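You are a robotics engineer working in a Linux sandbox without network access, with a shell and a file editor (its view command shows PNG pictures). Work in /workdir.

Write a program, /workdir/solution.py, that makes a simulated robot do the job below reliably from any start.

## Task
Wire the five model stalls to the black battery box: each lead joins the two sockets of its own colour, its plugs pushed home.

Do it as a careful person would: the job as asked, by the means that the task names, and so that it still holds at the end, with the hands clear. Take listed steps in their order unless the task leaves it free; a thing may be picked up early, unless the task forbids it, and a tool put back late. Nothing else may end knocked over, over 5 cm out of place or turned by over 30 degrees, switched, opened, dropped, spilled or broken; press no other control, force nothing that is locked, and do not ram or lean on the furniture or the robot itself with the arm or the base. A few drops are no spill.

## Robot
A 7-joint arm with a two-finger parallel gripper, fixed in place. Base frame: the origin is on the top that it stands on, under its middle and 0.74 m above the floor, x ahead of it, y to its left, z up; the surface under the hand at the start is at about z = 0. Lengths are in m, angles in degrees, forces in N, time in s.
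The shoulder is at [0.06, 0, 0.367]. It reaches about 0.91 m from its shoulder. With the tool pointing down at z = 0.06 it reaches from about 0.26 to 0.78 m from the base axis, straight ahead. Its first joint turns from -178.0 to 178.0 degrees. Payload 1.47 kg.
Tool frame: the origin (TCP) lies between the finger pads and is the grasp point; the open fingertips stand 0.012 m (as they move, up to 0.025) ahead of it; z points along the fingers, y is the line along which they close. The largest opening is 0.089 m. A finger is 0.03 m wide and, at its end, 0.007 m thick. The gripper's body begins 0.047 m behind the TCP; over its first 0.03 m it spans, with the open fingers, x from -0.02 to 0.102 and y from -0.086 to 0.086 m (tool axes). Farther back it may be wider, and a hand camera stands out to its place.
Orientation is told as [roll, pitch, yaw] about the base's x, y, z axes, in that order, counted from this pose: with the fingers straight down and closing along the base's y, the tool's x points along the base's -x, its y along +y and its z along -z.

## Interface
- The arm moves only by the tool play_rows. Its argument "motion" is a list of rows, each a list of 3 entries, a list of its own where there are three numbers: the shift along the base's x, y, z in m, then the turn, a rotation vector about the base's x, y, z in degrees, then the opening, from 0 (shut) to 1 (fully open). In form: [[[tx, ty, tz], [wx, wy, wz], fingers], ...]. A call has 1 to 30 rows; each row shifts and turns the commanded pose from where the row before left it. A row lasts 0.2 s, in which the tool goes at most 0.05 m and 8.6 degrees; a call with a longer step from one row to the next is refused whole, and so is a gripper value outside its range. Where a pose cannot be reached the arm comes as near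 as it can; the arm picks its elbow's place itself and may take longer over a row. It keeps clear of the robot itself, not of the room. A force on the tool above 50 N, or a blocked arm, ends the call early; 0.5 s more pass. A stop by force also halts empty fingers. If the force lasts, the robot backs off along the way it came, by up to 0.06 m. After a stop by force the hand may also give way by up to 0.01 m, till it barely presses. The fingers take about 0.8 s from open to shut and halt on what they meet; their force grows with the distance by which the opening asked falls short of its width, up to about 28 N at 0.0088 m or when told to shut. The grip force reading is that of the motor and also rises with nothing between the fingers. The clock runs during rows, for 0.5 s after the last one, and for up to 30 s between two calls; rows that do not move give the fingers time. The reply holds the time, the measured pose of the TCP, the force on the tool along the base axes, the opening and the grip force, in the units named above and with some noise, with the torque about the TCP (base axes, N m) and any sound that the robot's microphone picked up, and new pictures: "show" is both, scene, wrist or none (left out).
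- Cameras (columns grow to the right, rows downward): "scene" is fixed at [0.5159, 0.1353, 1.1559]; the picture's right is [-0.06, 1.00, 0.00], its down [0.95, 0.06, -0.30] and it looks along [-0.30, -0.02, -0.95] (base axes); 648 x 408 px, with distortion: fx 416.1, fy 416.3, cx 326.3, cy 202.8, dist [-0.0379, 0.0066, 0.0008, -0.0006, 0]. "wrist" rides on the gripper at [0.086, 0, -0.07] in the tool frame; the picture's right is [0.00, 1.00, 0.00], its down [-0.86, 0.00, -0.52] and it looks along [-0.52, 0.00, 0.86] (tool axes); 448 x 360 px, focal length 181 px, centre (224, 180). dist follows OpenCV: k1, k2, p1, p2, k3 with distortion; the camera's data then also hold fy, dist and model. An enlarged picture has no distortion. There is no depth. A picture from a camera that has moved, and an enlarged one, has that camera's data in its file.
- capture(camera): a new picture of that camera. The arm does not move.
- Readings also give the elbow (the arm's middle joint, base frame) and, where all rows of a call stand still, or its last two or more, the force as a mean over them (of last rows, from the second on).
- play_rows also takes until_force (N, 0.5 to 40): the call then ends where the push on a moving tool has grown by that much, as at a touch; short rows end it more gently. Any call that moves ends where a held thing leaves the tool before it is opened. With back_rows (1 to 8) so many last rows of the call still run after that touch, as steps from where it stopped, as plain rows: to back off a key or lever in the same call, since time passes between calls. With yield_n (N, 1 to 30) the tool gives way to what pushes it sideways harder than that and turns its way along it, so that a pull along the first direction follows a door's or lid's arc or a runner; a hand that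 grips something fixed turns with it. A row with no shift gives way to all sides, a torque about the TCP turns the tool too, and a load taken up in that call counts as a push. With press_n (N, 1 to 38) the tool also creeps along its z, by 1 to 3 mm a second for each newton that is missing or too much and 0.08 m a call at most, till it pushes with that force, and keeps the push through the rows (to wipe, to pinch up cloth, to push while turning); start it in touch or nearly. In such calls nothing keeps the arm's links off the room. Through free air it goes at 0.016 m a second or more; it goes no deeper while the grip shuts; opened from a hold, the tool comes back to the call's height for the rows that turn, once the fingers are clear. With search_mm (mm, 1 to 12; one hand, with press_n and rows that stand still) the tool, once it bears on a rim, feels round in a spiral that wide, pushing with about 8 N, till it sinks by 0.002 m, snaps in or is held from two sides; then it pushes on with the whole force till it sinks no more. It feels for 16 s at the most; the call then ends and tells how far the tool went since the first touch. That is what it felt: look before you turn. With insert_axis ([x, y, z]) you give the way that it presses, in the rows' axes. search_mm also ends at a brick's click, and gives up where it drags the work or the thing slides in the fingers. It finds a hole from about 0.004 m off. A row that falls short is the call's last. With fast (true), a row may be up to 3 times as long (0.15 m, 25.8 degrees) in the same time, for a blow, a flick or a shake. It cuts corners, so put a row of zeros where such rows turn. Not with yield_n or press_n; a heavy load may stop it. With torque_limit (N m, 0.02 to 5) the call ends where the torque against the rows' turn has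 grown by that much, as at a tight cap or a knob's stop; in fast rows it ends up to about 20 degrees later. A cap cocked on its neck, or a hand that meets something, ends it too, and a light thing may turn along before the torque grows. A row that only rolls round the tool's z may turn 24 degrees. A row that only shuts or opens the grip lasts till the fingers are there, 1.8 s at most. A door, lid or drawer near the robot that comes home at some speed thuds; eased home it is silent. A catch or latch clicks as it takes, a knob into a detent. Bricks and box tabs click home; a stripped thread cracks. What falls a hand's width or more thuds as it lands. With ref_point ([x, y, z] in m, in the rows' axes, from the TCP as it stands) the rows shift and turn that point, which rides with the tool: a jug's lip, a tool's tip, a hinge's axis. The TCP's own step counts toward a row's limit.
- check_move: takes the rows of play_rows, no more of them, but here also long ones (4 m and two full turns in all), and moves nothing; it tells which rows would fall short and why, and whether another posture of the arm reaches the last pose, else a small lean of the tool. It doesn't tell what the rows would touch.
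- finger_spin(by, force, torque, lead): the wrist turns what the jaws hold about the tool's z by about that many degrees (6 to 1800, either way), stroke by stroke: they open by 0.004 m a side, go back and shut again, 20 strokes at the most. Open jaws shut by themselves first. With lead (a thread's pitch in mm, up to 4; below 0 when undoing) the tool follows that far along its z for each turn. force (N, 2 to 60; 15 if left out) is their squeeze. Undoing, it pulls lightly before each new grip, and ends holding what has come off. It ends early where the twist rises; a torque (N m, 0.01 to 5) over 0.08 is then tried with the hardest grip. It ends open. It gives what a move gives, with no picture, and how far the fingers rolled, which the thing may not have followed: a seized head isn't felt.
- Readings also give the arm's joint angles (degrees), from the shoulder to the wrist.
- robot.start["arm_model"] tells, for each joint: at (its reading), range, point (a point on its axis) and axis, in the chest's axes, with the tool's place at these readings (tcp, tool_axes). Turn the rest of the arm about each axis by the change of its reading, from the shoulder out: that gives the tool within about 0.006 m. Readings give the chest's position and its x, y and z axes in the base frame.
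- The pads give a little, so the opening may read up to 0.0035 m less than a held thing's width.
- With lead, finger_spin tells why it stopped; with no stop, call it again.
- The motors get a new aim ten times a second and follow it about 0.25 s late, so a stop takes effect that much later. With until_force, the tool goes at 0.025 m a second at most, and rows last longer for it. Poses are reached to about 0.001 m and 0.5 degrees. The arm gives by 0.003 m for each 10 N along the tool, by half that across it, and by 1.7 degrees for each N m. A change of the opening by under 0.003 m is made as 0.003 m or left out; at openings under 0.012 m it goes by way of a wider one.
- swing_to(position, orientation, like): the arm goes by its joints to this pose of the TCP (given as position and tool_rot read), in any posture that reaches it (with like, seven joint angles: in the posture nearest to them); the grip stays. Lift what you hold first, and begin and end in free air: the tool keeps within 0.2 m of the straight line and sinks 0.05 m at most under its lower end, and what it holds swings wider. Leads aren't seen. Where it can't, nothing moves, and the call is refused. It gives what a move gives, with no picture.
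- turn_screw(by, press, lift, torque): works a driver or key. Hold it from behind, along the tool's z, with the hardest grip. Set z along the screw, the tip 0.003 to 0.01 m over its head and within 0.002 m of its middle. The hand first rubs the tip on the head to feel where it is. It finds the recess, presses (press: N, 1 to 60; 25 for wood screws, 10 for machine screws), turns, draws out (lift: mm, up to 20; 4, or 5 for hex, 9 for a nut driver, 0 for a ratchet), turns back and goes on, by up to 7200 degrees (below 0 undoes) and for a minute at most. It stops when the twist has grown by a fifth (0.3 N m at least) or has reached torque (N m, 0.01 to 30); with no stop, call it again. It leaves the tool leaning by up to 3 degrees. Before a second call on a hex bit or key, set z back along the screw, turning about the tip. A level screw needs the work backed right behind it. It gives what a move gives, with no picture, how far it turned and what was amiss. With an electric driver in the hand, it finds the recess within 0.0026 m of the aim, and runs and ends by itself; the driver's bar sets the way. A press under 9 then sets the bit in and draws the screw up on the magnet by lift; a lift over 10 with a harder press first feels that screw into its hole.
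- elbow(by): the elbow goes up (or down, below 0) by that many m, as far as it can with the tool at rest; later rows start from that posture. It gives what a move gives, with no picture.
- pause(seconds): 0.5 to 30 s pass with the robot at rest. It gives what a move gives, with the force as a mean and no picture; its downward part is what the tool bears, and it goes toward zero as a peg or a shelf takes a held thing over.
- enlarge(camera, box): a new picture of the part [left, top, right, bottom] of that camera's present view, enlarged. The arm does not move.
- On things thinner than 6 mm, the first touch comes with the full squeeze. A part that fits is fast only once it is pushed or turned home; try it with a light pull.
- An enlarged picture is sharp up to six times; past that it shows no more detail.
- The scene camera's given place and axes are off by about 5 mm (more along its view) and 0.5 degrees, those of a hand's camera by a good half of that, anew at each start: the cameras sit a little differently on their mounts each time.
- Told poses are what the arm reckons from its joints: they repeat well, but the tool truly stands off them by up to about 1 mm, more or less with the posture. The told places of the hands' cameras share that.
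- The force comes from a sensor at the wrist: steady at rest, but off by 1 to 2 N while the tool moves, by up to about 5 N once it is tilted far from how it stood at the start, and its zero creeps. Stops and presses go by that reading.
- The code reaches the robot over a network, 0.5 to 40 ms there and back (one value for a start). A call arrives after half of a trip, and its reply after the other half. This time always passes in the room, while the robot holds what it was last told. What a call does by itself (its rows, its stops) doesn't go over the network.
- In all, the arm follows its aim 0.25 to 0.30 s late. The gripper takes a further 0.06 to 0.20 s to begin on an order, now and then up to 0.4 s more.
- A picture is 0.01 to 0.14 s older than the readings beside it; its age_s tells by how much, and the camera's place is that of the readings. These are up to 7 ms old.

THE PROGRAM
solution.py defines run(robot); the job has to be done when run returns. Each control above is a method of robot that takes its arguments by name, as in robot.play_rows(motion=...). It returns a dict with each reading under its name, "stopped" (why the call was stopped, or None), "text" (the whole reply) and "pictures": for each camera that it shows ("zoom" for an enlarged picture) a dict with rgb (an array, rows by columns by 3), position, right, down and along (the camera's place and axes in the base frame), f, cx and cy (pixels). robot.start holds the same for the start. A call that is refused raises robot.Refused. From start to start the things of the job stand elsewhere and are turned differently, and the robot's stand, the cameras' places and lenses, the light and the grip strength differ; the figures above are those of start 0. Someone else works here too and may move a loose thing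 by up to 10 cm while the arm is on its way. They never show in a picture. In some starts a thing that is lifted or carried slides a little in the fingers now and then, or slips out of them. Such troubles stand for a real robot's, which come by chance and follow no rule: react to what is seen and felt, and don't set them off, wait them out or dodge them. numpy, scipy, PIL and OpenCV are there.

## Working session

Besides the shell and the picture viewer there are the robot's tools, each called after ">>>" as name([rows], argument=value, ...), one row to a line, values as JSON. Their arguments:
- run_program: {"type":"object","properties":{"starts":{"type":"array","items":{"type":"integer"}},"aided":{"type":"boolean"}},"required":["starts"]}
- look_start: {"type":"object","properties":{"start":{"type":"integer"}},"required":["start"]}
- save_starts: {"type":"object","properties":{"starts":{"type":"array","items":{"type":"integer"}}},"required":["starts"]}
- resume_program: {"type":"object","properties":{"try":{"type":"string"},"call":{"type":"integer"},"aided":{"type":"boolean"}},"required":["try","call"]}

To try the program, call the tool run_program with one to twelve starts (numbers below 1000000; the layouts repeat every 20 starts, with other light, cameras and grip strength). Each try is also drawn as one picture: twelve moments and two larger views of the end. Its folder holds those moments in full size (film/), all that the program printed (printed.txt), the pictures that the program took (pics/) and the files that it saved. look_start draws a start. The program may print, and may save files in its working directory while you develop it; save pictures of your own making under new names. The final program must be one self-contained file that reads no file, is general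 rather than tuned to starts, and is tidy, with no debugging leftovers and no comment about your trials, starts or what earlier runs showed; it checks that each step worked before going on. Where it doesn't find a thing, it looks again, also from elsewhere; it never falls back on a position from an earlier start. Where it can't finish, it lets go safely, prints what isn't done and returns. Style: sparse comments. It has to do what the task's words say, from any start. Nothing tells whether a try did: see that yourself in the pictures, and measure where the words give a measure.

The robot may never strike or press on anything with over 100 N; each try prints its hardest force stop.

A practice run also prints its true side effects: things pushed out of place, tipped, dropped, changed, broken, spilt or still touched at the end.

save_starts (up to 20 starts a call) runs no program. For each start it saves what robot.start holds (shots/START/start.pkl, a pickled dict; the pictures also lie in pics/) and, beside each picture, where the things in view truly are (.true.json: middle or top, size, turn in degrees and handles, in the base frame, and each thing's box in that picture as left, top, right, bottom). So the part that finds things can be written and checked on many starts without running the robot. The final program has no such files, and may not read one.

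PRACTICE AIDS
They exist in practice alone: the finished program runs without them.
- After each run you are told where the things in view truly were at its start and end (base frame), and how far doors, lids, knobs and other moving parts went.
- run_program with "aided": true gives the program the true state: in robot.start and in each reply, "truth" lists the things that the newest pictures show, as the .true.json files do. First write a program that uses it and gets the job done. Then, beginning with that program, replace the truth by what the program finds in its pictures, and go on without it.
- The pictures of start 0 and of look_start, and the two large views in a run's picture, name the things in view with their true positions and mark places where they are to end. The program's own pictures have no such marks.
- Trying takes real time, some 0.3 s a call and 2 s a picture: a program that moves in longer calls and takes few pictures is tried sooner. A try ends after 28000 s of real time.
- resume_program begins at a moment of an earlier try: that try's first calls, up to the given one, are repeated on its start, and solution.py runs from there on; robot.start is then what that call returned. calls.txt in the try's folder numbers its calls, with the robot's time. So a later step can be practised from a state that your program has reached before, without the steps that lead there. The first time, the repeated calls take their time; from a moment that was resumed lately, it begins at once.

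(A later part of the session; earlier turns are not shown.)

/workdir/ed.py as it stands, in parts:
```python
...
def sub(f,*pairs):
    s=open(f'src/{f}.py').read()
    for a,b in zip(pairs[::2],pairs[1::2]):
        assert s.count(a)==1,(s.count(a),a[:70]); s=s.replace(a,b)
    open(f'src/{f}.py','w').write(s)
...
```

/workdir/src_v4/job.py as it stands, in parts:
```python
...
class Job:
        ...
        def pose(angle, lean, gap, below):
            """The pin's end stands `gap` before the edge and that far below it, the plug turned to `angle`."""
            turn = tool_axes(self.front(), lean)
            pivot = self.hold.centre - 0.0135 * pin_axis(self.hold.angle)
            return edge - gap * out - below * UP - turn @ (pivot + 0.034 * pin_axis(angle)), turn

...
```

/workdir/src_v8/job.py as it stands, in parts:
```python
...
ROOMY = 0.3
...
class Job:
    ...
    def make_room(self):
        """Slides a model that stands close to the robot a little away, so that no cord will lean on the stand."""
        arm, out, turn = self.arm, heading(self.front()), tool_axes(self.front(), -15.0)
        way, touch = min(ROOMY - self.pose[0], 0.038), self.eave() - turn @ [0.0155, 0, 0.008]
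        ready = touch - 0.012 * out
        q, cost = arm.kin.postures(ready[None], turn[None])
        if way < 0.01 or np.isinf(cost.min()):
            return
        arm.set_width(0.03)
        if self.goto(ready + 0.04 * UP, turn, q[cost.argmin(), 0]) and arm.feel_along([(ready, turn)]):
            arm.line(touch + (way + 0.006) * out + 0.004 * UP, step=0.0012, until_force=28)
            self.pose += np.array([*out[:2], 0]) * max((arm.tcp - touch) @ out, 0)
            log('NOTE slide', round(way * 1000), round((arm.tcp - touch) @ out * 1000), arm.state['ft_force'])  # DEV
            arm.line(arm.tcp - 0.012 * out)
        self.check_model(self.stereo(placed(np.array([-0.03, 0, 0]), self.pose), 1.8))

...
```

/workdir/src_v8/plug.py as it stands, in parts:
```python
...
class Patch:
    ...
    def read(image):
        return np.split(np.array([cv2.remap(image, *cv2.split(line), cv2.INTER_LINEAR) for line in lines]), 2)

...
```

```bash
cd /workdir && cat src/dev.py src/push.py src/arm.py; cat lg.py sw.py cl.py
```

```text
import pickle, time
np.set_printoptions(precision=4, suppress=True, linewidth=220, legacy='1.25') if np.__version__ >= '2' else np.set_printoptions(precision=4, suppress=True, linewidth=220)
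TRUTH = {'now': [], 'n': 0, 'call': 0}
def log(*a):
    with open('log.txt', 'a') as f:
        print(*a, file=f)
def true_plugs(colour):
    out = []
    for t in TRUTH['now']:
        if t['name'] == colour + ' plug':
            tilt = np.radians(t['tilt']); ax = -np.cos(tilt) * UP + np.sin(tilt) * heading(t['yaw'] - 90.0)
            out.append((np.array(t['centre']) + 0.001 * ax, ax))
    return out
def plug_error(colour, p):
    T = true_plugs(colour)
    if not T: return ''
    c, ax = min(T, key=lambda t: np.linalg.norm(t[0] - p.centre))
    return f'err{((p.centre - c) * 1000).round(1)}mm {np.degrees(np.arccos(np.clip(abs(ax @ p.axis), -1, 1))):.0f}deg'
def model_error(pose):
    for t in TRUTH['now']:
        if t['name'].startswith('model'):
            return f"merr{((pose[:2] - t['centre'][:2]) * 1000).round(1)} {np.degrees(pose[2]) - t['yaw'] - 90:.1f} at {t['centre'][:2]}"
    return ''
def log_hold(job, colour, prior, near, ns, far, fs):
    a = job.arm; h = job.hold; f = lambda h: f"({h.centre[0]*1000:.1f},{h.centre[1]*1000:.1f},{h.centre[2]*1000:.1f},{h.angle:.0f})"
    T = [t for t in TRUTH['now'] if t['name'] == colour + ' plug']; tr = ''
    side, lean = side_and_lean(a.axes)
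    if T:
        t = min(T, key=lambda t: np.linalg.norm(np.array(t['centre']) - a.tcp))
        ang = min([t['tilt'] - lean, -t['tilt'] - lean], key=lambda x: abs(x - h.angle))
        c = (np.array(t['centre']) - a.tcp) @ a.axes + 0.001 * pin_axis(ang)
        d = (h.centre + TIP * pin_axis(h.angle) - c - TIP * pin_axis(ang)) * 1000
        tr = f"true{f(Hold(c, ang))} tiperr {np.hypot(d[0], d[2]):.1f} da {h.angle - ang:.0f}"
    log('  HELD', f(h), 'far' if h is far else 'near' if h is near else 'prior', f'{ns:.2f} {fs:.2f}', tr, 'prior', f(prior), 'near', f(near), 'far', f(far), 'lean', round(lean), 'side', round(side), 'pic', TRUTH['n'] - 1)
def seat_truth(job, colour, k):
    a = job.arm
    view = job.view(a.tcp + a.axes @ job.hold.centre, 3.3)
    h, s = fit_hold(view, job.hold, 0.006, 6)
    est = (a.tcp + a.axes @ h.centre)[2] - job.holes()[k][2] - 0.013
    d = [np.array(t['centre']) - job.holes()[k] for t in TRUTH['now'] if t['name'] == colour + ' plug']
    d = min(d, key=lambda x: np.linalg.norm(x[:2])) if d else None
    return f"vis {est * 1000:.1f}/{s:.2f} true " + ('?' if d is None else f"{(d[2] - 0.014) * 1000:.0f}" if np.linalg.norm(d[:2]) < 0.005 else 'OUT') + f" pic {TRUTH['n'] - 1}"
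def final_log(job):
    T = [t for t in TRUTH['now'] if t['name'].endswith(' plug')]
    out = []
    for c in COLOURS:
        for k in job.sockets[c]:
            h = job.holes()[k]; d = [np.array(t['centre']) - h for t in T if t['name'].startswith(c)]
            d = min(d, key=lambda x: np.linalg.norm(x[:2])) if d else None
            out.append(f"{c}{k}:" + ('?' if d is None else f"{(d[2] - 0.014) * 1000:.0f}" if np.linalg.norm(d[:2]) < 0.005 else 'OUT'))
    log('FINAL', *out, 'cpu', round(time.process_time()))
class Spy:
    def __init__(self, robot):
        self.r = robot; self.start = self.last = robot.start; self.Refused = robot.Refused
    def __getattr__(self, name):
        def call(**kw):
            TRUTH['call'] += 1
            try:
                d = getattr(self.r, name)(**kw)
            except self.Refused as e:
                log('  #', TRUTH['call'], name, 'REFUSED', str(e)[:200]); raise
            if name == 'check_move':
                if d.get('would fall short'): log('  # check', str(d.get('would fall short'))[:200])
            elif name in ('capture', 'enlarge'):
                pic = dict(list(d['pictures'].values())[0]); TRUTH['now'] = d.get('truth') or []
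                e = self.last; pic.update(tcp=np.array(e['position']), R=Rotation.from_euler('xyz', e['tool_rot'], degrees=True).as_matrix() @ TOOL_DOWN, opening=e['opening'], truth=d.get('truth'))
                pickle.dump(pic, open(f"v{TRUTH['n']:03d}.pkl", 'wb')); log('  # pic', TRUTH['n']); TRUTH['n'] += 1
            else:
                self.last = d
                opts = {k: v for k, v in kw.items() if k in ('until_force', 'press_n')}
                log('  #', TRUTH['call'], name[:5], opts or '', d['time'], d['position'], np.round(d['joint angles']).astype(int), d['opening'], d['ft_force'], 'g', d.get('finger_force'), d.get('heard') or '', (d['stopped'] or '')[:90])
            return d
        return call
def FORCE_SHIFT(job, colour):
    return False


class Push:
    """Feels for a socket with the pin of a held plug and pushes the plug home.

    With the hand at `touch`, the pin's tip should be in the socket's mouth. The push ends at `least` newtons or more.
    """

    def __init__(self, arm, touch, least):
        self.arm, self.touch, self.spot = arm, touch, touch
        self.unloaded = np.array(arm.still(2)["ft_force"])
        self.least, self.peak = least, least + 1
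        arm.heard = ""

    def force(self):
        return np.array(self.arm.state["ft_force"]) - self.unloaded

    def snapped(self):
        return "snap" in self.arm.heard

    def press(self, most, feeling=False):
        """Steps down till the push is `most` or the plug is home; when `feeling`, false if the pin met a face."""
        arm, loads = self.arm, []
        outward, floor = unit((self.spot - SHOULDER) * FLAT), min(self.touch[2], arm.tcp[2]) - 0.0135
        for _ in range(24):
            force, z = self.force(), arm.tcp[2]
            push, snapped = force[2], self.snapped()
            solid = any(push - less > 4 and higher - z < 0.0001 * (push - less) for less, higher in loads)
            if z < floor or (push > (self.least if solid else self.peak) if snapped else push > most or solid and feeling):
                break
            self.peak = self.peak if snapped else max(self.peak, push)
            shift = -0.0015 * UP
            if push > 1.5:
                loads.append((push, z))
                # Under load the arm bends outward, which would tilt the plug and jam it.
                shift += FLAT * (0.5 * (self.spot - arm.tcp) + 0.0003 * (force - outward))
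            arm.nudge(shift)
        log('press', ((self.spot - self.touch)[:2] * 1000).round(1), ' '.join(f'{p:.0f}@{(h - self.touch[2]) * 1000:.1f}' for p, h in loads + [(push, z)]), arm.heard)  # DEV
        return snapped or bool(loads) and z >= floor and loads[0][1] - z > (0.003 if solid else 0.0012)

    def find(self):
        """Dabs with the pin, each time where the hole is likeliest to be, till it sinks in."""
        arm, offsets = self.arm, grid((-0.006, -0.006), (0.0061, 0.0061), 0.0002, 0.0)
        along, across = offsets @ heading(side_and_lean(arm.turn)[0]), offsets @ arm.turn[:, 1]
        untried, levels = np.ones_like(along), []
        for _ in range(10):
            # A plug's place is least sure along the camera's line of sight, and the first touch tells of that.
            level = max(levels, default=0.0)
            belief = untried * np.exp(-((along - 0.8 * level) / 0.0025) ** 2 - (across / 0.0014) ** 2)
            self.spot = self.touch + offsets.reshape(-1, 3)[ring_mean(belief, 0, 5.5).argmax()]
            over = self.spot + (level + 0.002) * UP
            arm.play([(lifted(arm.tcp, over[2]), arm.turn)] * 2 + [(over, arm.turn)], step=0.005)
            if self.press(12.0, feeling=True):
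                return True
            levels.append(arm.tcp[2] - self.touch[2])
            if max(levels) < -0.007 or arm.opening < HELD:
                break
            untried *= 1 - 0.9 * ramp(np.linalg.norm(self.touch + offsets - self.spot, axis=2), 0.0015, 0.0008)
        return False

    def regrip(self, deepest):
        """Takes a new, hard grip on the plug while it stands in its hole, with the hand no lower than `deepest`."""
        arm = self.arm
        arm.nudge(arm.tcp + 0.0005 * UP - arm.place)
        arm.fingers(0.0155)
        arm.line(np.array([*arm.place[:2], max(deepest, arm.tcp[2] - 0.004)]), step=0.004)
        arm.fingers(0.0)
        self.spot = arm.tcp
        log('NOTE regrip', arm.state['finger_force'], arm.opening)  # DEV

    def home(self, room):
        """True if the plug snapped in; `room` is how much deeper than planned the hand may go."""
        if not self.find():
            return False
        for n, most in enumerate((26.0, 29.0, 32.0)):
            if self.snapped() or self.arm.opening < HELD:
                break
            if n or self.arm.state["finger_force"] < 22:
                self.regrip(self.touch[2] - 0.004 - room)
            self.press(most)
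        return self.snapped()


class Stuck(Exception):
    """A step did not go as it should."""


class Arm:
    """Keeps the commanded pose and turns poses into rows."""

    def __init__(self, robot):
        self.robot = robot
        self.kin = Kinematics(robot.start)
        self.grip, self.heard = 1.0, ""
        self.note(robot.start)
        self.rebase()

    def note(self, reply):
        self.state = reply
        self.q = np.radians(reply["joint angles"])
        self.tcp = np.array(reply["position"])
        self.axes = Rotation.from_euler("xyz", reply["tool_rot"], degrees=True).as_matrix() @ TOOL_DOWN
        self.opening = reply["opening"]
        self.heard += str(reply.get("heard") or "")
        return reply

    def rebase(self):
        self.place, self.turn = self.tcp.copy(), self.axes.copy()

    def rows(self, poses, step, swing):
        rows = []
        place, turn = self.place, self.turn
        for next_place, next_turn in poses:
            shift = next_place - place
            twist = Rotation.from_matrix(next_turn @ turn.T).as_rotvec(degrees=True)
            n = int(max(1, np.ceil(np.linalg.norm(shift) / step), np.ceil(np.linalg.norm(twist) / swing)))
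            rows += [[(shift / n).tolist(), (twist / n).tolist(), self.grip]] * n
            place, turn = next_place, next_turn
        return rows

    def in_reach(self, poses):
        try:
            return not self.robot.check_move(motion=self.rows(poses, 1.0, 90.0)).get("would fall short")
        except self.robot.Refused:
            return False

    def play(self, poses, step=0.035, **options):
        """Runs through the poses; true if the last one was reached without a stop."""
        rows = self.rows(poses, step, 7.0)
        for k in range(0, len(rows), 30):
            if self.note(self.robot.play_rows(motion=rows[k:k + 30], **options))["stopped"]:
                self.rebase()
                return False
        self.place, self.turn = np.array(poses[-1][0]), poses[-1][1]
        off = Rotation.from_matrix(self.turn @ self.axes.T).magnitude()
        if np.linalg.norm(self.place - self.tcp) > 0.008 or off > 0.05:
            self.rebase()
            return False
        return True

    def feel_along(self, poses, force=3.5):
        """Goes slowly through the poses; false where something keeps holding the hand back."""
        for pose in poses:
            stops = []
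            while not self.play([pose], until_force=force):
                if len(stops) > 2 or any(np.linalg.norm(self.tcp - stop) < 0.012 for stop in stops):
                    return False
                stops.append(self.tcp)
        return True

    def line(self, place, turn=None, **options):
        return self.play([(np.asarray(place, float), self.turn if turn is None else turn)], **options)

    def nudge(self, shift):
        """One short row, however far a load bends the arm aside."""
        self.place = self.place + shift
        if self.note(self.robot.play_rows(motion=[[shift.tolist(), [0, 0, 0], self.grip]]))["stopped"]:
            self.rebase()

    def still(self, rows=1):
        return self.note(self.robot.play_rows(motion=[[[0, 0, 0], [0, 0, 0], self.grip]] * rows))

    def set_width(self, width):
        """The opening for the rows to come."""
        self.grip = float(np.clip(width / 0.0887, 0.0, 1.0))

    def fingers(self, width):
        self.set_width(width)
        return self.still()["opening"]

    def swing(self, place, turn, q):
        angles = Rotation.from_matrix(turn @ TOOL_DOWN).as_euler("xyz", degrees=True)
        try:
            self.note(self.robot.swing_to(position=place.tolist(), orientation=angles.tolist(),
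                                          like=np.degrees(q).tolist()))
        except self.robot.Refused:
            return False
        self.rebase()
        if self.state["stopped"] or np.linalg.norm(self.tcp - place) > 0.004:
            return False
        self.place, self.turn = place.copy(), turn
        return True
import sys,re
r=sys.argv[1]; want=sys.argv[2:] 
blocks=open(f'runs/{r}/log.txt').read().split('=====')[1:]
for n,b in enumerate(blocks):
    if want and str(n) not in want: continue
    L=b.splitlines(); out=[f'{n}:'+L[0].strip()]
    for l in L[1:]:
        w=l.split(); num=lambda s:[float(x) for x in re.findall(r'-?\d+\.?\d*(?:e-?\d+)?',s)]
        if want:
            if not l.startswith(('grasp','ways','inspect')) and not l.startswith('  # pic'): print(re.sub(r'\s+',' ',l).replace("{'until_force': ",'u').replace('stopped in row','STOP').replace('the force on the tool changed by as much as was ask','')[:175])
            continue
        if l.startswith('PLAN'): x=num(l); out.append(f'at({x[0]:.2f},{x[1]:.2f},{x[2]:.3f})a{x[3]:.0f}')
        elif l.startswith('SIGHT'): out.append('s'+w[w.index('slope')+1]+'/'+w[w.index('slope')+2])
        elif l.startswith('touch'): x=re.search(r'\] (0\.\d+) \[',L[L.index(l)+1]); out.append('o%.0f'%(1000*float(x.group(1))) if x and abs(float(x.group(1))-.012)>.0007 else '')
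        elif l.startswith('  HELD'):
            x=num(l); s=f'h{x[3]:.0f}'+{'far':'F','near':'','prior':'P'}[w[2]]
            if 'tiperr' in w:
                e,da=float(w[w.index('tiperr')+1]),float(w[w.index('da')+1])
                if e>2 or abs(da)>4: s+=f'[e{e:.0f},{da:+.0f}]'
            out.append(s)
        elif l.startswith('PIVOT'): out.append('PIV%.0f'%num(l)[0]+'!'*('True' in l))
        elif l.startswith('track'):
            m=re.search(r'merr\[(.*?)\]',l); e=max(map(abs,num(m.group(1)))) if m else 0
            if e>2: out.append(f'merr{e:.0f}')
        elif l.startswith('press'):
            P=re.findall(r'(-?\d+)@(-?[\d.]+)',l); out.append(f'p{P[0][1]}>{P[-1][1]}@{max(int(a) for a,_ in P)}'+'s'*('snap' in l))
        elif l.startswith('SEARCH'): x=num(l); out.append(f'S({x[0]:.0f},{x[1]:.0f},{x[2]:.0f})')
        elif l.startswith('push'): x=num(l); out.append(f'p{x[0]:.0f}:{x[3]:.1f}'+'s'*('snap' in l))
        elif l.startswith('DEPTH'): out.append(f'=>{w[1][0]}{w[3]}T{w[5]}')
        elif l.startswith(('STUCK','HOOKED','LOST','CRASH','FINAL','NOTE')): out.append('!'+' '.join(w[1:] if l.startswith(('STUCK','NOTE')) else w).replace('the ','')[:200 if l.startswith('FINAL') else 50])
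        elif 'play_' in l and 'stopped in row' in l and 'as much as' not in l and 'press_n' not in l: out.append('#'+w[1]+'HARD')
    print(' '.join(out))
import sys,re,glob
for r in sorted(glob.glob(f'runs/{sys.argv[1]}_*')):
    for b,B in enumerate(open(r+'/log.txt').read().split('=====')[1:]):
        L=B.splitlines(); o=[]
        for l in L:
            w=l.split()
            if l.startswith('  odd'): o.append('o'+w[1])
            if l.startswith('NOTE sweep'): o.append(f'S{int(w[2])%360}/{w[3]}/{w[4]}')
            if l.startswith('press'):
                P=re.findall(r'(-?\d+)@(-?[\d.]+)',l); o.append(f'p{P[0][1]}>{P[-1][1]}@{max(int(a) for a,_ in P)}'+'s'*('snap' in l))
        if sum(x[0]=='S' for x in o)>=int(sys.argv[2]): print(r[5:]+':'+str(b),L[0].split(']')[0].strip(),*o)
import sys,re,pickle,cv2,numpy as np
ims=[]
for a in sys.argv[1:]:
    r,b=a.split(':'); B=open(f'runs/{r}/log.txt').read().split('=====')[int(b)+1].splitlines()
    P=[]; last=None
    for l in B:
        m=re.match(r'  # pic (\d+)',l)
        if m: last=int(m.group(1))
        if l.startswith('  odd'): P.append((last,l.split()[1]))
    P=P[-4:]; P+=[(last,'end')]; P=[(P[0][0]-2,'hover')]+P
    P+=[None]*(6-len(P))
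    for p in P:
        if p is None: ims.append(np.zeros((240,300,3),np.uint8)); continue
        im=pickle.load(open(f'runs/{r}/v{p[0]:03d}.pkl','rb'))['rgb'][...,::-1]
        im=cv2.resize(im,(300,240),interpolation=cv2.INTER_AREA) if p[1] in('hover',) else im[:240,74:374].copy()
        cv2.putText(im,f'{r[9:]}/{p[0]} {p[1]}',(4,16),0,.5,(255,0,255),2); ims.append(im)
cv2.imwrite('v/a.png',np.vstack([np.hstack(ims[k:k+6]) for k in range(0,len(ims),6)]))
```

```bash
cd /workdir && python3 - <<'E'
exec(open('ed.py').read())
sub('src/job.py',"min(ROOMY - self.pose[0], 0.038)","min(ROOMY - self.pose[0], 0.04)")
sub('src/job.py',"self.pose += np.array([*out[:2], 0]) * max((arm.tcp - touch) @ out, 0)","self.pose[:2] += out[:2] * max((arm.tcp - touch) @ out, 0)")
E
grep -n "self.pose = \|self.pose," src/job.py | head -30; python3 build.py
```

```text
70:        self.pose = self.terrain = self.hold = None
155:        self.terrain.build(self.pose, self.seated, [p for plugs in self.loose.values() for p in plugs if p is not but])
166:        self.pose, score, _ = find_model(views)
167:        log('model', self.pose, score)  # DEV
182:        sights = sight_holes(views, self.pose, 0.012)
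194:        self.mount, self.pose = x[:6], x[6:]
205:        sights = sight_holes(views, self.pose, reach, self.seated)
211:            pose = least_squares(residual, self.pose, loss="cauchy", x_scale=[1, 1, 10]).x
214:            self.pose = pose
223:            self.pose = pose
869:        bare = {k for _, k, _ in sight_holes(views, self.pose, 0.004)}
1866 lines
Traceback (most recent call last):
  File "<stdin>", line 2, in <module>
  File "<string>", line 3, in sub
FileNotFoundError: [Errno 2] No such file or directory: 'src/src/job.py.py'
```

```bash
cd /workdir && cat ed.py; python3 - <<'E'
exec(open('ed.py').read())
sub('job',"min(ROOMY - self.pose[0], 0.038)","min(ROOMY - self.pose[0], 0.04)")
sub('job',"self.pose += np.array([*out[:2], 0]) * max((arm.tcp - touch) @ out, 0)","self.pose[:2] += out[:2] * max((arm.tcp - touch) @ out, 0)")
E
diff src/job.py src_v8/job.py; python3 build.py
```

```text
import sys
def sub(f,*pairs):
    s=open(f'src/{f}.py').read()
    for a,b in zip(pairs[::2],pairs[1::2]):
        assert s.count(a)==1,(s.count(a),a[:70]); s=s.replace(a,b)
    open(f'src/{f}.py','w').write(s)
def between(f,a,b,new):
    s=open(f'src/{f}.py').read(); assert s.count(a)==1,(s.count(a),a); i=s.index(a); k=s.index(b,i+1) if b else len(s)
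    open(f'src/{f}.py','w').write(s[:i]+new+s[k:])
237c237
<         way, touch = min(ROOMY - self.pose[0], 0.04), self.eave() - turn @ [0.0155, 0, 0.008]
---
>         way, touch = min(ROOMY - self.pose[0], 0.038), self.eave() - turn @ [0.0155, 0, 0.008]
245c245
<             self.pose[:2] += out[:2] * max((arm.tcp - touch) @ out, 0)
---
>             self.pose += np.array([*out[:2], 0]) * max((arm.tcp - touch) @ out, 0)
1866 lines
```

>>> run_program(starts=[41,62,44,47,51,72,53,54,55,56,57,59], aided=true)

```text
start 41: the program ran to its end; ended at 960 s after 717 calls; force stops 0; side effects: none; picture: runs/041_start41/film.png
truly, at the start (base frame, m): red lead middle [0.331, 0.415, 0.016]; red plug middle [0.209, 0.436, 0.02], turned -90.0 degrees; red plug middle [0.209, 0.394, 0.02], turned -90.0 degrees; yellow lead middle [0.318, -0.143, 0.016]; yellow plug middle [0.2, -0.108, 0.02], turned -97.0 degrees; yellow plug middle [0.196, -0.15, 0.02], turned -97.0 degrees; green lead middle [0.309, -0.226, 0.016]; green plug middle [0.191, -0.191, 0.02], turned -97.0 degrees; green plug middle [0.186, -0.233, 0.02], turned -97.0 degrees; blue lead middle [0.331, 0.495, 0.016]; blue plug middle [0.209, 0.516, 0.02], turned -90.0 degrees; blue plug middle [0.209, 0.474, 0.02], turned -90.0 degrees; white lead middle [0.331, 0.335, 0.016]; white plug middle [0.209, 0.356, 0.02], turned -90.0 degrees; white plug middle [0.209, 0.314, 0.02], turned -90.0 degrees; wide lead board middle [0.305, 0.415, 0.007], turned -90.0 degrees
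truly, at the end (base frame, m): red lead middle [0.198, 0.185, 0.06]; red plug middle [0.301, 0.233, 0.043], turned -28.0 degrees; red plug middle [0.227, 0.101, 0.056], turned 83.0 degrees; yellow lead middle [0.279, 0.101, 0.055]; yellow plug middle [0.229, 0.05, 0.056], turned 124.0 degrees; yellow plug middle [0.304, 0.169, 0.043], turned 150.0 degrees; green lead middle [0.266, 0.21, 0.067]; green plug middle [0.222, 0.205, 0.056], turned 81.0 degrees; green plug middle [0.307, 0.105, 0.042], turned 132.0 degrees; blue lead middle [0.257, -0.037, 0.057]; blue plug middle [0.309, 0.041, 0.042], turned 52.0 degrees; blue plug middle [0.231, -0.002, 0.056], turned 103.0 degrees; white lead middle [0.293, 0.115, 0.059]; white plug middle [0.225, 0.154, 0.056], turned 69.0 degrees; white plug middle [0.312, -0.023, 0.043], turned 41.0 degrees; model stall street middle [0.297, 0.105, 0.04], turned -88.0 degrees
All five leads are wired.

start 62: the program ran to its end; ended at 1029 s after 775 calls; force stops 0; side effects: red lead is still touched; picture: runs/041_start62/film.png
truly, at the start (base frame, m): red lead middle [0.281, 0.415, 0.016]; red plug middle [0.159, 0.436, 0.02], turned -90.0 degrees; red plug middle [0.159, 0.394, 0.02], turned -90.0 degrees; yellow lead middle [0.271, -0.153, 0.016]; yellow plug middle [0.148, -0.142, 0.02], turned -85.0 degrees; yellow plug middle [0.152, -0.184, 0.02], turned -85.0 degrees; green lead middle [0.278, -0.237, 0.016]; green plug middle [0.155, -0.226, 0.02], turned -85.0 degrees; green plug middle [0.159, -0.268, 0.02], turned -85.0 degrees; blue lead middle [0.281, 0.495, 0.016]; blue plug middle [0.159, 0.516, 0.02], turned -90.0 degrees; blue plug middle [0.159, 0.474, 0.02], turned -90.0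 degrees; white lead middle [0.281, 0.335, 0.016]; white plug middle [0.159, 0.356, 0.02], turned -90.0 degrees; white plug middle [0.159, 0.314, 0.02], turned -90.0 degrees; wide lead board middle [0.255, 0.415, 0.007], turned -90.0 degrees
truly, at the end (base frame, m): red lead middle [0.184, 0.196, 0.074]; red plug middle [0.282, 0.23, 0.043], turned -30.0 degrees; red plug middle [0.203, 0.101, 0.057], turned 79.0 degrees; yellow lead middle [0.237, 0.042, 0.063]; yellow plug middle [0.282, 0.166, 0.043], turned 145.0 degrees; yellow plug middle [0.203, 0.05, 0.056], turned 124.0 degrees; green lead middle [0.218, 0.212, 0.068]; green plug middle [0.202, 0.205, 0.056], turned 79.0 degrees; green plug middle [0.282, 0.102, 0.042], turned 42.0 degrees; blue lead middle [0.208, -0.03, 0.052]; blue plug middle [0.282, 0.038, 0.043], turned 50.0 degrees; blue plug middle [0.203, -0.002, 0.057], turned 51.0 degrees; white lead middle [0.239, 0.103, 0.054]; white plug middle [0.284, -0.026, 0.042], turned -50.0 degrees; white plug middle [0.202, 0.153, 0.057], turned 60.0 degrees; model stall street middle [0.273, 0.102, 0.04], turned -90.0 degrees
the hand cannot be brought over the yellow plug
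All five leads are wired.

start 44: the program ran to its end; ended at 1003 s after 743 calls; force stops 0; side effects: none; picture: runs/041_start44/film.png
truly, at the start (base frame, m): red lead middle [0.323, 0.366, 0.016]; red plug middle [0.2, 0.382, 0.02], turned -87.0 degrees; red plug middle [0.202, 0.34, 0.02], turned -87.0 degrees; yellow lead middle [0.284, -0.191, 0.016]; yellow plug middle [0.161, -0.186, 0.02], turned -82.0 degrees; yellow plug middle [0.166, -0.228, 0.02], turned -82.0 degrees; green lead middle [0.295, -0.275, 0.016]; green plug middle [0.172, -0.27, 0.02], turned -82.0 degrees; green plug middle [0.177, -0.311, 0.02], turned -82.0 degrees; blue lead middle [0.319, 0.446, 0.016]; blue plug middle [0.196, 0.462, 0.02], turned -87.0 degrees; blue plug middle [0.198, 0.42, 0.02], turned -87.0 degrees; white lead middle [0.326, 0.286, 0.016]; white plug middle [0.204, 0.302, 0.02], turned -87.0 degrees; white plug middle [0.206, 0.26, 0.02], turned -87.0 degrees; model stall street middle [0.332, 0.048, 0.04], turned -89.0 degrees
truly, at the end (base frame, m): red lead middle [0.289, 0.119, 0.06]; red plug middle [0.339, 0.176, 0.042], turned 63.0 degrees; red plug middle [0.261, 0.047, 0.057], turned 79.0 degrees; yellow lead middle [0.323, -0.012, 0.063]; yellow plug middle [0.262, -0.005, 0.057], turned 123.0 degrees; yellow plug middle [0.34, 0.112, 0.043], turned -120.0 degrees; green lead middle [0.286, 0.156, 0.06]; green plug middle [0.26, 0.151, 0.056], turned 79.0 degrees; green plug middle [0.341, 0.049, 0.042], turned 132.0 degrees; blue lead middle [0.281, -0.089, 0.058]; blue plug middle [0.343, -0.015, 0.042], turned 51.0 degrees; blue plug middle [0.264, -0.057, 0.057], turned 102.0 degrees; white lead middle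 [0.297, 0.027, 0.062]; white plug middle [0.344, -0.079, 0.042], turned 33.0 degrees; white plug middle [0.261, 0.099, 0.056], turned 59.0 degrees; model stall street middle [0.332, 0.048, 0.04], turned -89.0 degrees
All five leads are wired.

start 47: the program ran to its end; ended at 992 s after 731 calls; force stops 0; side effects: none; picture: runs/041_start47/film.png
truly, at the start (base frame, m): red lead middle [0.316, 0.407, 0.016]; red plug middle [0.193, 0.418, 0.02], turned -85.0 degrees; red plug middle [0.197, 0.376, 0.02], turned -85.0 degrees; yellow lead middle [0.323, -0.152, 0.016]; yellow plug middle [0.203, -0.123, 0.02], turned -94.0 degrees; yellow plug middle [0.2, -0.164, 0.02], turned -94.0 degrees; green lead middle [0.317, -0.236, 0.016]; green plug middle [0.198, -0.206, 0.02], turned -94.0 degrees; green plug middle [0.195, -0.248, 0.02], turned -94.0 degrees; blue lead middle [0.309, 0.487, 0.016]; blue plug middle [0.186, 0.497, 0.02], turned -85.0 degrees; blue plug middle [0.19, 0.455, 0.02], turned -85.0 degrees; white lead middle [0.323, 0.327, 0.016]; white plug middle [0.2, 0.338, 0.02], turned -85.0 degrees; white plug middle [0.203, 0.296, 0.02], turned -85.0 degrees; wide lead board middle [0.29, 0.405, 0.007], turned -85.0 degrees
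truly, at the end (base frame, m): red lead middle [0.256, 0.161, 0.062]; red plug middle [0.308, 0.215, 0.043], turned 63.0 degrees; red plug middle [0.228, 0.087, 0.056], turned 79.0 degrees; yellow lead middle [0.289, 0.027, 0.063]; yellow plug middle [0.228, 0.035, 0.056], turned 122.0 degrees; yellow plug middle [0.308, 0.15, 0.043], turned -123.0 degrees; green lead middle [0.276, 0.202, 0.059]; green plug middle [0.228, 0.191, 0.056], turned 57.0 degrees; green plug middle [0.308, 0.087, 0.043], turned 130.0 degrees; blue lead middle [0.252, -0.052, 0.057]; blue plug middle [0.308, 0.023, 0.042], turned 50.0 degrees; blue plug middle [0.228, -0.017, 0.056], turned 101.0 degrees; white lead middle [0.274, 0.092, 0.064]; white plug middle [0.228, 0.139, 0.056], turned 67.0 degrees; white plug middle [0.308, -0.041, 0.043], turned 120.0 degrees; model stall street middle [0.298, 0.087, 0.04], turned -90.0 degrees
All five leads are wired.

start 51: the program ran to its end; ended at 1010 s after 738 calls; force stops 0; side effects: none; picture: runs/041_start51/film.png
truly, at the start (base frame, m): red lead middle [0.281, 0.415, 0.016]; red plug middle [0.159, 0.436, 0.02], turned -90.0 degrees; red plug middle [0.159, 0.394, 0.02], turned -90.0 degrees; yellow lead middle [0.3, -0.144, 0.016]; yellow plug middle [0.18, -0.116, 0.02], turned -93.0 degrees; yellow plug middle [0.178, -0.158, 0.02], turned -93.0 degrees; green lead middle [0.295, -0.228, 0.016]; green plug middle [0.175, -0.2, 0.02], turned -93.0 degrees; green plug middle [0.173, -0.242, 0.02], turned -93.0 degrees; blue lead middle [0.281, 0.495, 0.016]; blue plug middle [0.159, 0.516, 0.02], turned -90.0 degrees; blue plug middle [0.159, 0.474, 0.02], turned -90.0 degrees; white lead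 middle [0.281, 0.335, 0.016]; white plug middle [0.159, 0.356, 0.02], turned -90.0 degrees; white plug middle [0.159, 0.314, 0.02], turned -90.0 degrees; wide lead board middle [0.255, 0.415, 0.007], turned -90.0 degrees
truly, at the end (base frame, m): red lead middle [0.198, 0.178, 0.063]; red plug middle [0.302, 0.219, 0.042], turned -34.0 degrees; red plug middle [0.216, 0.095, 0.056], turned 77.0 degrees; yellow lead middle [0.251, 0.033, 0.06]; yellow plug middle [0.299, 0.154, 0.043], turned 55.0 degrees; yellow plug middle [0.213, 0.043, 0.057], turned 122.0 degrees; green lead middle [0.269, 0.206, 0.06]; green plug middle [0.221, 0.199, 0.056], turned 55.0 degrees; green plug middle [0.296, 0.091, 0.042], turned 127.0 degrees; blue lead middle [0.227, -0.041, 0.057]; blue plug middle [0.292, 0.027, 0.042], turned 138.0 degrees; blue plug middle [0.211, -0.009, 0.056], turned 58.0 degrees; white lead middle [0.262, 0.089, 0.057]; white plug middle [0.289, -0.037, 0.042], turned -52.0 degrees; white plug middle [0.219, 0.147, 0.056], turned 66.0 degrees; model stall street middle [0.286, 0.091, 0.04], turned -93.0 degrees
All five leads are wired.

start 72: the program ran to its end; ended at 987 s after 732 calls; force stops 0; side effects: none; picture: runs/041_start72/film.png
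truly, at the start (base frame, m): red lead middle [0.275, 0.424, 0.016]; red plug middle [0.152, 0.438, 0.02], turned -86.0 degrees; red plug middle [0.155, 0.396, 0.02], turned -86.0 degrees; yellow lead middle [0.286, -0.163, 0.016]; yellow plug middle [0.168, -0.129, 0.02], turned -96.0 degrees; yellow plug middle [0.163, -0.17, 0.02], turned -96.0 degrees; green lead middle [0.277, -0.246, 0.016]; green plug middle [0.159, -0.212, 0.02], turned -96.0 degrees; green plug middle [0.154, -0.254, 0.02], turned -96.0 degrees; blue lead middle [0.27, 0.504, 0.016]; blue plug middle [0.147, 0.518, 0.02], turned -86.0 degrees; blue plug middle [0.15, 0.476, 0.02], turned -86.0 degrees; white lead middle [0.28, 0.344, 0.016]; white plug middle [0.157, 0.358, 0.02], turned -86.0 degrees; white plug middle [0.16, 0.316, 0.02], turned -86.0 degrees; wide lead board middle [0.249, 0.423, 0.007], turned -86.0 degrees
truly, at the end (base frame, m): red lead middle [0.177, 0.178, 0.054]; red plug middle [0.276, 0.219, 0.043], turned -31.0 degrees; red plug middle [0.2, 0.088, 0.056], turned 81.0 degrees; yellow lead middle [0.253, 0.051, 0.054]; yellow plug middle [0.201, 0.036, 0.056], turned 123.0 degrees; yellow plug middle [0.278, 0.154, 0.043], turned -122.0 degrees; green lead middle [0.21, 0.201, 0.074]; green plug middle [0.197, 0.192, 0.056], turned 79.0 degrees; green plug middle [0.28, 0.09, 0.043], turned -138.0 degrees; blue lead middle [0.219, -0.049, 0.055]; blue plug middle [0.282, 0.026, 0.042], turned 142.0 degrees; blue plug middle [0.203, -0.016, 0.057], turned 63.0 degrees; white lead middle [0.235, 0.092, 0.056]; white plug middle [0.284, -0.037, 0.042], turned -48.0 degrees; white plug middle [0.198, 0.14, 0.056], turned 71.0 degrees; model stall street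 middle [0.27, 0.09, 0.04], turned -88.0 degrees
All five leads are wired.

start 53: the program ran to its end; ended at 944 s after 710 calls; force stops 0; side effects: none; picture: runs/041_start53/film.png
truly, at the start (base frame, m): red lead middle [0.331, 0.365, 0.016]; red plug middle [0.209, 0.386, 0.02], turned -90.0 degrees; red plug middle [0.209, 0.344, 0.02], turned -90.0 degrees; yellow lead middle [0.335, -0.191, 0.016]; yellow plug middle [0.214, -0.167, 0.02], turned -92.0 degrees; yellow plug middle [0.213, -0.209, 0.02], turned -92.0 degrees; green lead middle [0.333, -0.275, 0.016]; green plug middle [0.212, -0.251, 0.02], turned -92.0 degrees; green plug middle [0.211, -0.293, 0.02], turned -92.0 degrees; blue lead middle [0.331, 0.445, 0.016]; blue plug middle [0.209, 0.466, 0.02], turned -90.0 degrees; blue plug middle [0.209, 0.424, 0.02], turned -90.0 degrees; white lead middle [0.331, 0.285, 0.016]; white plug middle [0.209, 0.306, 0.02], turned -90.0 degrees; white plug middle [0.209, 0.264, 0.02], turned -90.0 degrees; wide lead board middle [0.305, 0.365, 0.007], turned -90.0 degrees
truly, at the end (base frame, m): red lead middle [0.25, 0.121, 0.061]; red plug middle [0.299, 0.177, 0.042], turned 66.0 degrees; red plug middle [0.227, 0.043, 0.056], turned 83.0 degrees; yellow lead middle [0.281, 0.034, 0.056]; yellow plug middle [0.231, -0.008, 0.056], turned 126.0 degrees; yellow plug middle [0.303, 0.113, 0.042], turned 155.0 degrees; green lead middle [0.271, 0.137, 0.055]; green plug middle [0.307, 0.049, 0.042], turned 45.0 degrees; green plug middle [0.22, 0.147, 0.056], turned 83.0 degrees; blue lead middle [0.26, -0.094, 0.057]; blue plug middle [0.311, -0.015, 0.042], turned 54.0 degrees; blue plug middle [0.235, -0.06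, 0.057], turned 105.0 degrees; white lead middle [0.26, 0.055, 0.059]; white plug middle [0.224, 0.095, 0.057], turned 72.0 degrees; white plug middle [0.316, -0.079, 0.043], turned 126.0 degrees; model stall street middle [0.297, 0.048, 0.04], turned -86.0 degrees
All five leads are wired.

start 54: the program ran to its end; ended at 987 s after 717 calls; force stops 0; side effects: none; picture: runs/041_start54/film.png
truly, at the start (base frame, m): red lead middle [0.329, 0.372, 0.016]; red plug middle [0.207, 0.387, 0.02], turned -87.0 degrees; red plug middle [0.209, 0.345, 0.02], turned -87.0 degrees; yellow lead middle [0.357, -0.207, 0.016]; yellow plug middle [0.236, -0.184, 0.02], turned -91.0 degrees; yellow plug middle [0.235, -0.226, 0.02], turned -91.0 degrees; green lead middle [0.355, -0.291, 0.016]; green plug middle [0.234, -0.268, 0.02], turned -91.0 degrees; green plug middle [0.233, -0.31, 0.02], turned -91.0 degrees; blue lead middle [0.326, 0.452, 0.016]; blue plug middle [0.203, 0.467, 0.02], turned -87.0 degrees; blue plug middle [0.205, 0.425, 0.02], turned -87.0 degrees; white lead middle [0.333, 0.292, 0.016]; white plug middle [0.21, 0.307, 0.02], turned -87.0 degrees; white plug middle [0.212, 0.265, 0.02], turned -87.0 degrees; wide lead board middle [0.303, 0.371, 0.007], turned -87.0 degrees
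truly, at the end (base frame, m): red lead middle [0.195, 0.133, 0.052]; red plug middle [0.288, 0.18, 0.042], turned -27.0 degrees; red plug middle [0.222, 0.044, 0.056], turned 86.0 degrees; yellow lead middle [0.286, -0.009, 0.063]; yellow plug middle [0.227, -0.007, 0.056], turned 118.0 degrees; yellow plug middle [0.295, 0.116, 0.043], turned -116.0 degrees; green lead middle [0.202, 0.069, 0.079]; green plug middle [0.211, 0.148, 0.056], turned 90.0 degrees; green plug middle [0.301, 0.053, 0.042], turned 48.0 degrees; blue lead middle [0.251, -0.096, 0.053]; blue plug middle [0.308, -0.011, 0.042], turned 56.0 degrees; blue plug middle [0.233, -0.059, 0.056], turned 107.0 degrees; white lead middle [0.273, 0.056, 0.057]; white plug middle [0.216, 0.096, 0.057], turned 73.0 degrees; white plug middle [0.314, -0.074, 0.043], turned 129.0 degrees; model stall street middle [0.291, 0.052, 0.04], turned -84.0 degrees
All five leads are wired.

start 55: the program ran to its end; ended at 1049 s after 760 calls; force stops 0; side effects: none; picture: runs/041_start55/film.png
truly, at the start (base frame, m): red lead middle [0.331, 0.315, 0.016]; red plug middle [0.209, 0.336, 0.02], turned -90.0 degrees; red plug middle [0.209, 0.294, 0.02], turned -90.0 degrees; yellow lead middle [0.355, -0.227, 0.016]; yellow plug middle [0.234, -0.208, 0.02], turned -89.0 degrees; yellow plug middle [0.234, -0.249, 0.02], turned -89.0 degrees; green lead middle [0.357, -0.311, 0.016]; green plug middle [0.235, -0.292, 0.02], turned -89.0 degrees; green plug middle [0.236, -0.333, 0.02], turned -89.0 degrees; blue lead middle [0.331, 0.395, 0.016]; blue plug middle [0.209, 0.416, 0.02], turned -90.0 degrees; blue plug middle [0.209, 0.374, 0.02], turned -90.0 degrees; white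 lead middle [0.331, 0.235, 0.016]; white plug middle [0.209, 0.256, 0.02], turned -90.0 degrees; white plug middle [0.209, 0.214, 0.02], turned -90.0 degrees; model stall street middle [0.265, 0.002, 0.04], turned -88.0 degrees
truly, at the end (base frame, m): red lead middle [0.204, 0.091, 0.055]; red plug middle [0.302, 0.132, 0.043], turned -31.0 degrees; red plug middle [0.227, 0.001, 0.056], turned 82.0 degrees; yellow lead middle [0.28, -0.056, 0.062]; yellow plug middle [0.305, 0.067, 0.043], turned 150.0 degrees; yellow plug middle [0.229, -0.051, 0.056], turned 127.0 degrees; green lead middle [0.269, 0.093, 0.059]; green plug middle [0.307, 0.004, 0.042], turned 43.0 degrees; green plug middle [0.223, 0.105, 0.056], turned 80.0 degrees; blue lead middle [0.263, -0.139, 0.063]; blue plug middle [0.31, -0.06, 0.042], turned -38.0 degrees; blue plug middle [0.231, -0.103, 0.056], turned 133.0 degrees; white lead middle [0.292, 0.002, 0.055]; white plug middle [0.225, 0.053, 0.056], turned 49.0 degrees; white plug middle [0.312, -0.125, 0.043], turned 123.0 degrees; model stall street middle [0.297, 0.003, 0.04], turned -88.0 degrees
All five leads are wired.

start 56: the program ran to its end; ended at 1166 s after 837 calls; force stops 0; side effects: none; picture: runs/041_start56/film.png
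truly, at the start (base frame, m): red lead middle [0.326, 0.411, 0.016]; red plug middle [0.205, 0.436, 0.02], turned -92.0 degrees; red plug middle [0.204, 0.394, 0.02], turned -92.0 degrees; yellow lead middle [0.309, -0.164, 0.016]; yellow plug middle [0.188, -0.141, 0.02], turned -91.0 degrees; yellow plug middle [0.187, -0.183, 0.02], turned -91.0 degrees; green lead middle [0.308, -0.248, 0.016]; green plug middle [0.187, -0.225, 0.02], turned -91.0 degrees; green plug middle [0.186, -0.267, 0.02], turned -91.0 degrees; blue lead middle [0.329, 0.491, 0.016]; blue plug middle [0.208, 0.516, 0.02], turned -92.0 degrees; blue plug middle [0.206, 0.474, 0.02], turned -92.0 degrees; white lead middle [0.324, 0.331, 0.016]; white plug middle [0.203, 0.356, 0.02], turned -92.0 degrees; white plug middle [0.202, 0.314, 0.02], turned -92.0 degrees; wide lead board middle [0.3, 0.412, 0.007], turned -92.0 degrees
truly, at the end (base frame, m): red lead middle [0.2, 0.173, 0.061]; red plug middle [0.304, 0.219, 0.043], turned -30.0 degrees; red plug middle [0.228, 0.089, 0.056], turned 82.0 degrees; yellow lead middle [0.291, 0.049, 0.058]; yellow plug middle [0.229, 0.037, 0.056], turned 125.0 degrees; yellow plug middle [0.306, 0.155, 0.043], turned -121.0 degrees; green lead middle [0.27, 0.201, 0.063]; green plug middle [0.225, 0.193, 0.056], turned 79.0 degrees; green plug middle [0.308, 0.091, 0.042], turned 131.0 degrees; blue lead middle [0.243, -0.051, 0.054]; blue plug middle [0.31, 0.027, 0.042], turned 50.0 degrees; blue plug middle [0.23, -0.015, 0.056], turned 102.0 degrees; white lead middle [0.284, 0.084, 0.046]; white plug middle [0.311, -0.037, 0.043], turned -145.0 degrees; white plug middle [0.227, 0.141, 0.057], turned -21.0 degrees; model stall street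 middle [0.298, 0.091, 0.04], turned -89.0 degrees
the arm was held back on its way with the white plug
All five leads are wired.

start 57: the program ran to its end; ended at 1027 s after 743 calls; force stops 0; side effects: red lead is still touched; picture: runs/041_start57/film.png
truly, at the start (base frame, m): red lead middle [0.305, 0.418, 0.016]; red plug middle [0.183, 0.436, 0.02], turned -89.0 degrees; red plug middle [0.184, 0.394, 0.02], turned -89.0 degrees; yellow lead middle [0.263, -0.153, 0.016]; yellow plug middle [0.142, -0.175, 0.02], turned -89.0 degrees; green lead middle [0.264, -0.237, 0.016]; green plug middle [0.142, -0.218, 0.02], turned -89.0 degrees; green plug middle [0.143, -0.259, 0.02], turned -89.0 degrees; blue lead middle [0.303, 0.498, 0.016]; blue plug middle [0.181, 0.516, 0.02], turned -89.0 degrees; blue plug middle [0.182, 0.474, 0.02], turned -89.0 degrees; white lead middle [0.307, 0.338, 0.016]; white plug middle [0.185, 0.356, 0.02], turned -89.0 degrees; white plug middle [0.186, 0.314, 0.02], turned -89.0 degrees; wide lead board middle [0.279, 0.418, 0.007], turned -89.0 degrees
truly, at the end (base frame, m): red lead middle [0.18, 0.196, 0.082]; red plug middle [0.279, 0.227, 0.043], turned -32.0 degrees; red plug middle [0.198, 0.1, 0.056], turned 78.0 degrees; yellow lead middle [0.246, 0.041, 0.06]; yellow plug middle [0.279, 0.163, 0.043], turned 146.0 degrees; yellow plug middle [0.198, 0.048, 0.056], turned 124.0 degrees; green lead middle [0.219, 0.214, 0.071]; green plug middle [0.199, 0.204, 0.056], turned 79.0 degrees; green plug middle [0.278, 0.1, 0.043], turned 41.0 degrees; blue lead middle [0.218, -0.045, 0.053]; blue plug middle [0.278, 0.036, 0.042], turned 140.0 degrees; blue plug middle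 [0.198, -0.004, 0.056], turned 99.0 degrees; white lead middle [0.258, 0.094, 0.054]; white plug middle [0.278, -0.029, 0.043], turned -53.0 degrees; white plug middle [0.199, 0.152, 0.056], turned 69.0 degrees; model stall street middle [0.268, 0.1, 0.04], turned -90.0 degrees
All five leads are wired.

start 59: the program ran to its end; ended at 990 s after 708 calls; force stops 0; side effects: none; picture: runs/041_start59/film.png
truly, at the start (base frame, m): red lead middle [0.285, 0.258, 0.016]; red plug middle [0.163, 0.278, 0.02], turned -90.0 degrees; red plug middle [0.163, 0.236, 0.02], turned -90.0 degrees; yellow lead middle [0.312, -0.288, 0.016]; yellow plug middle [0.191, -0.264, 0.02], turned -91.0 degrees; yellow plug middle [0.19, -0.306, 0.02], turned -91.0 degrees; green lead middle [0.31, -0.372, 0.016]; green plug middle [0.189, -0.348, 0.02], turned -91.0 degrees; green plug middle [0.188, -0.39, 0.02], turned -91.0 degrees; blue lead middle [0.285, 0.338, 0.016]; blue plug middle [0.163, 0.358, 0.02], turned -90.0 degrees; blue plug middle [0.163, 0.316, 0.02], turned -90.0 degrees; white lead middle [0.285, 0.178, 0.016]; white plug middle [0.164, 0.198, 0.02], turned -90.0 degrees; white plug middle [0.164, 0.156, 0.02], turned -90.0 degrees; model stall street middle [0.275, -0.05, 0.04], turned -90.0 degrees
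truly, at the end (base frame, m): red lead middle [0.209, 0.041, 0.053]; red plug middle [0.307, 0.078, 0.043], turned -33.0 degrees; red plug middle [0.227, -0.05, 0.056], turned 80.0 degrees; yellow lead middle [0.252, -0.11, 0.072]; yellow plug middle [0.307, 0.014, 0.043], turned 138.0 degrees; yellow plug middle [0.227, -0.101, 0.057], turned 120.0 degrees; green lead middle [0.273, 0.061, 0.061]; green plug middle [0.228, 0.054, 0.056], turned 78.0 degrees; green plug middle [0.307, -0.05, 0.042], turned 130.0 degrees; blue lead middle [0.248, -0.188, 0.057]; blue plug middle [0.307, -0.114, 0.042], turned 50.0 degrees; blue plug middle [0.227, -0.153, 0.057], turned 101.0 degrees; white lead middle [0.265, -0.074, 0.06]; white plug middle [0.308, -0.178, 0.043], turned 30.0 degrees; white plug middle [0.227, 0.003, 0.056], turned 58.0 degrees; model stall street middle [0.297, -0.05, 0.04], turned -90.0 degrees
All five leads are wired.
```

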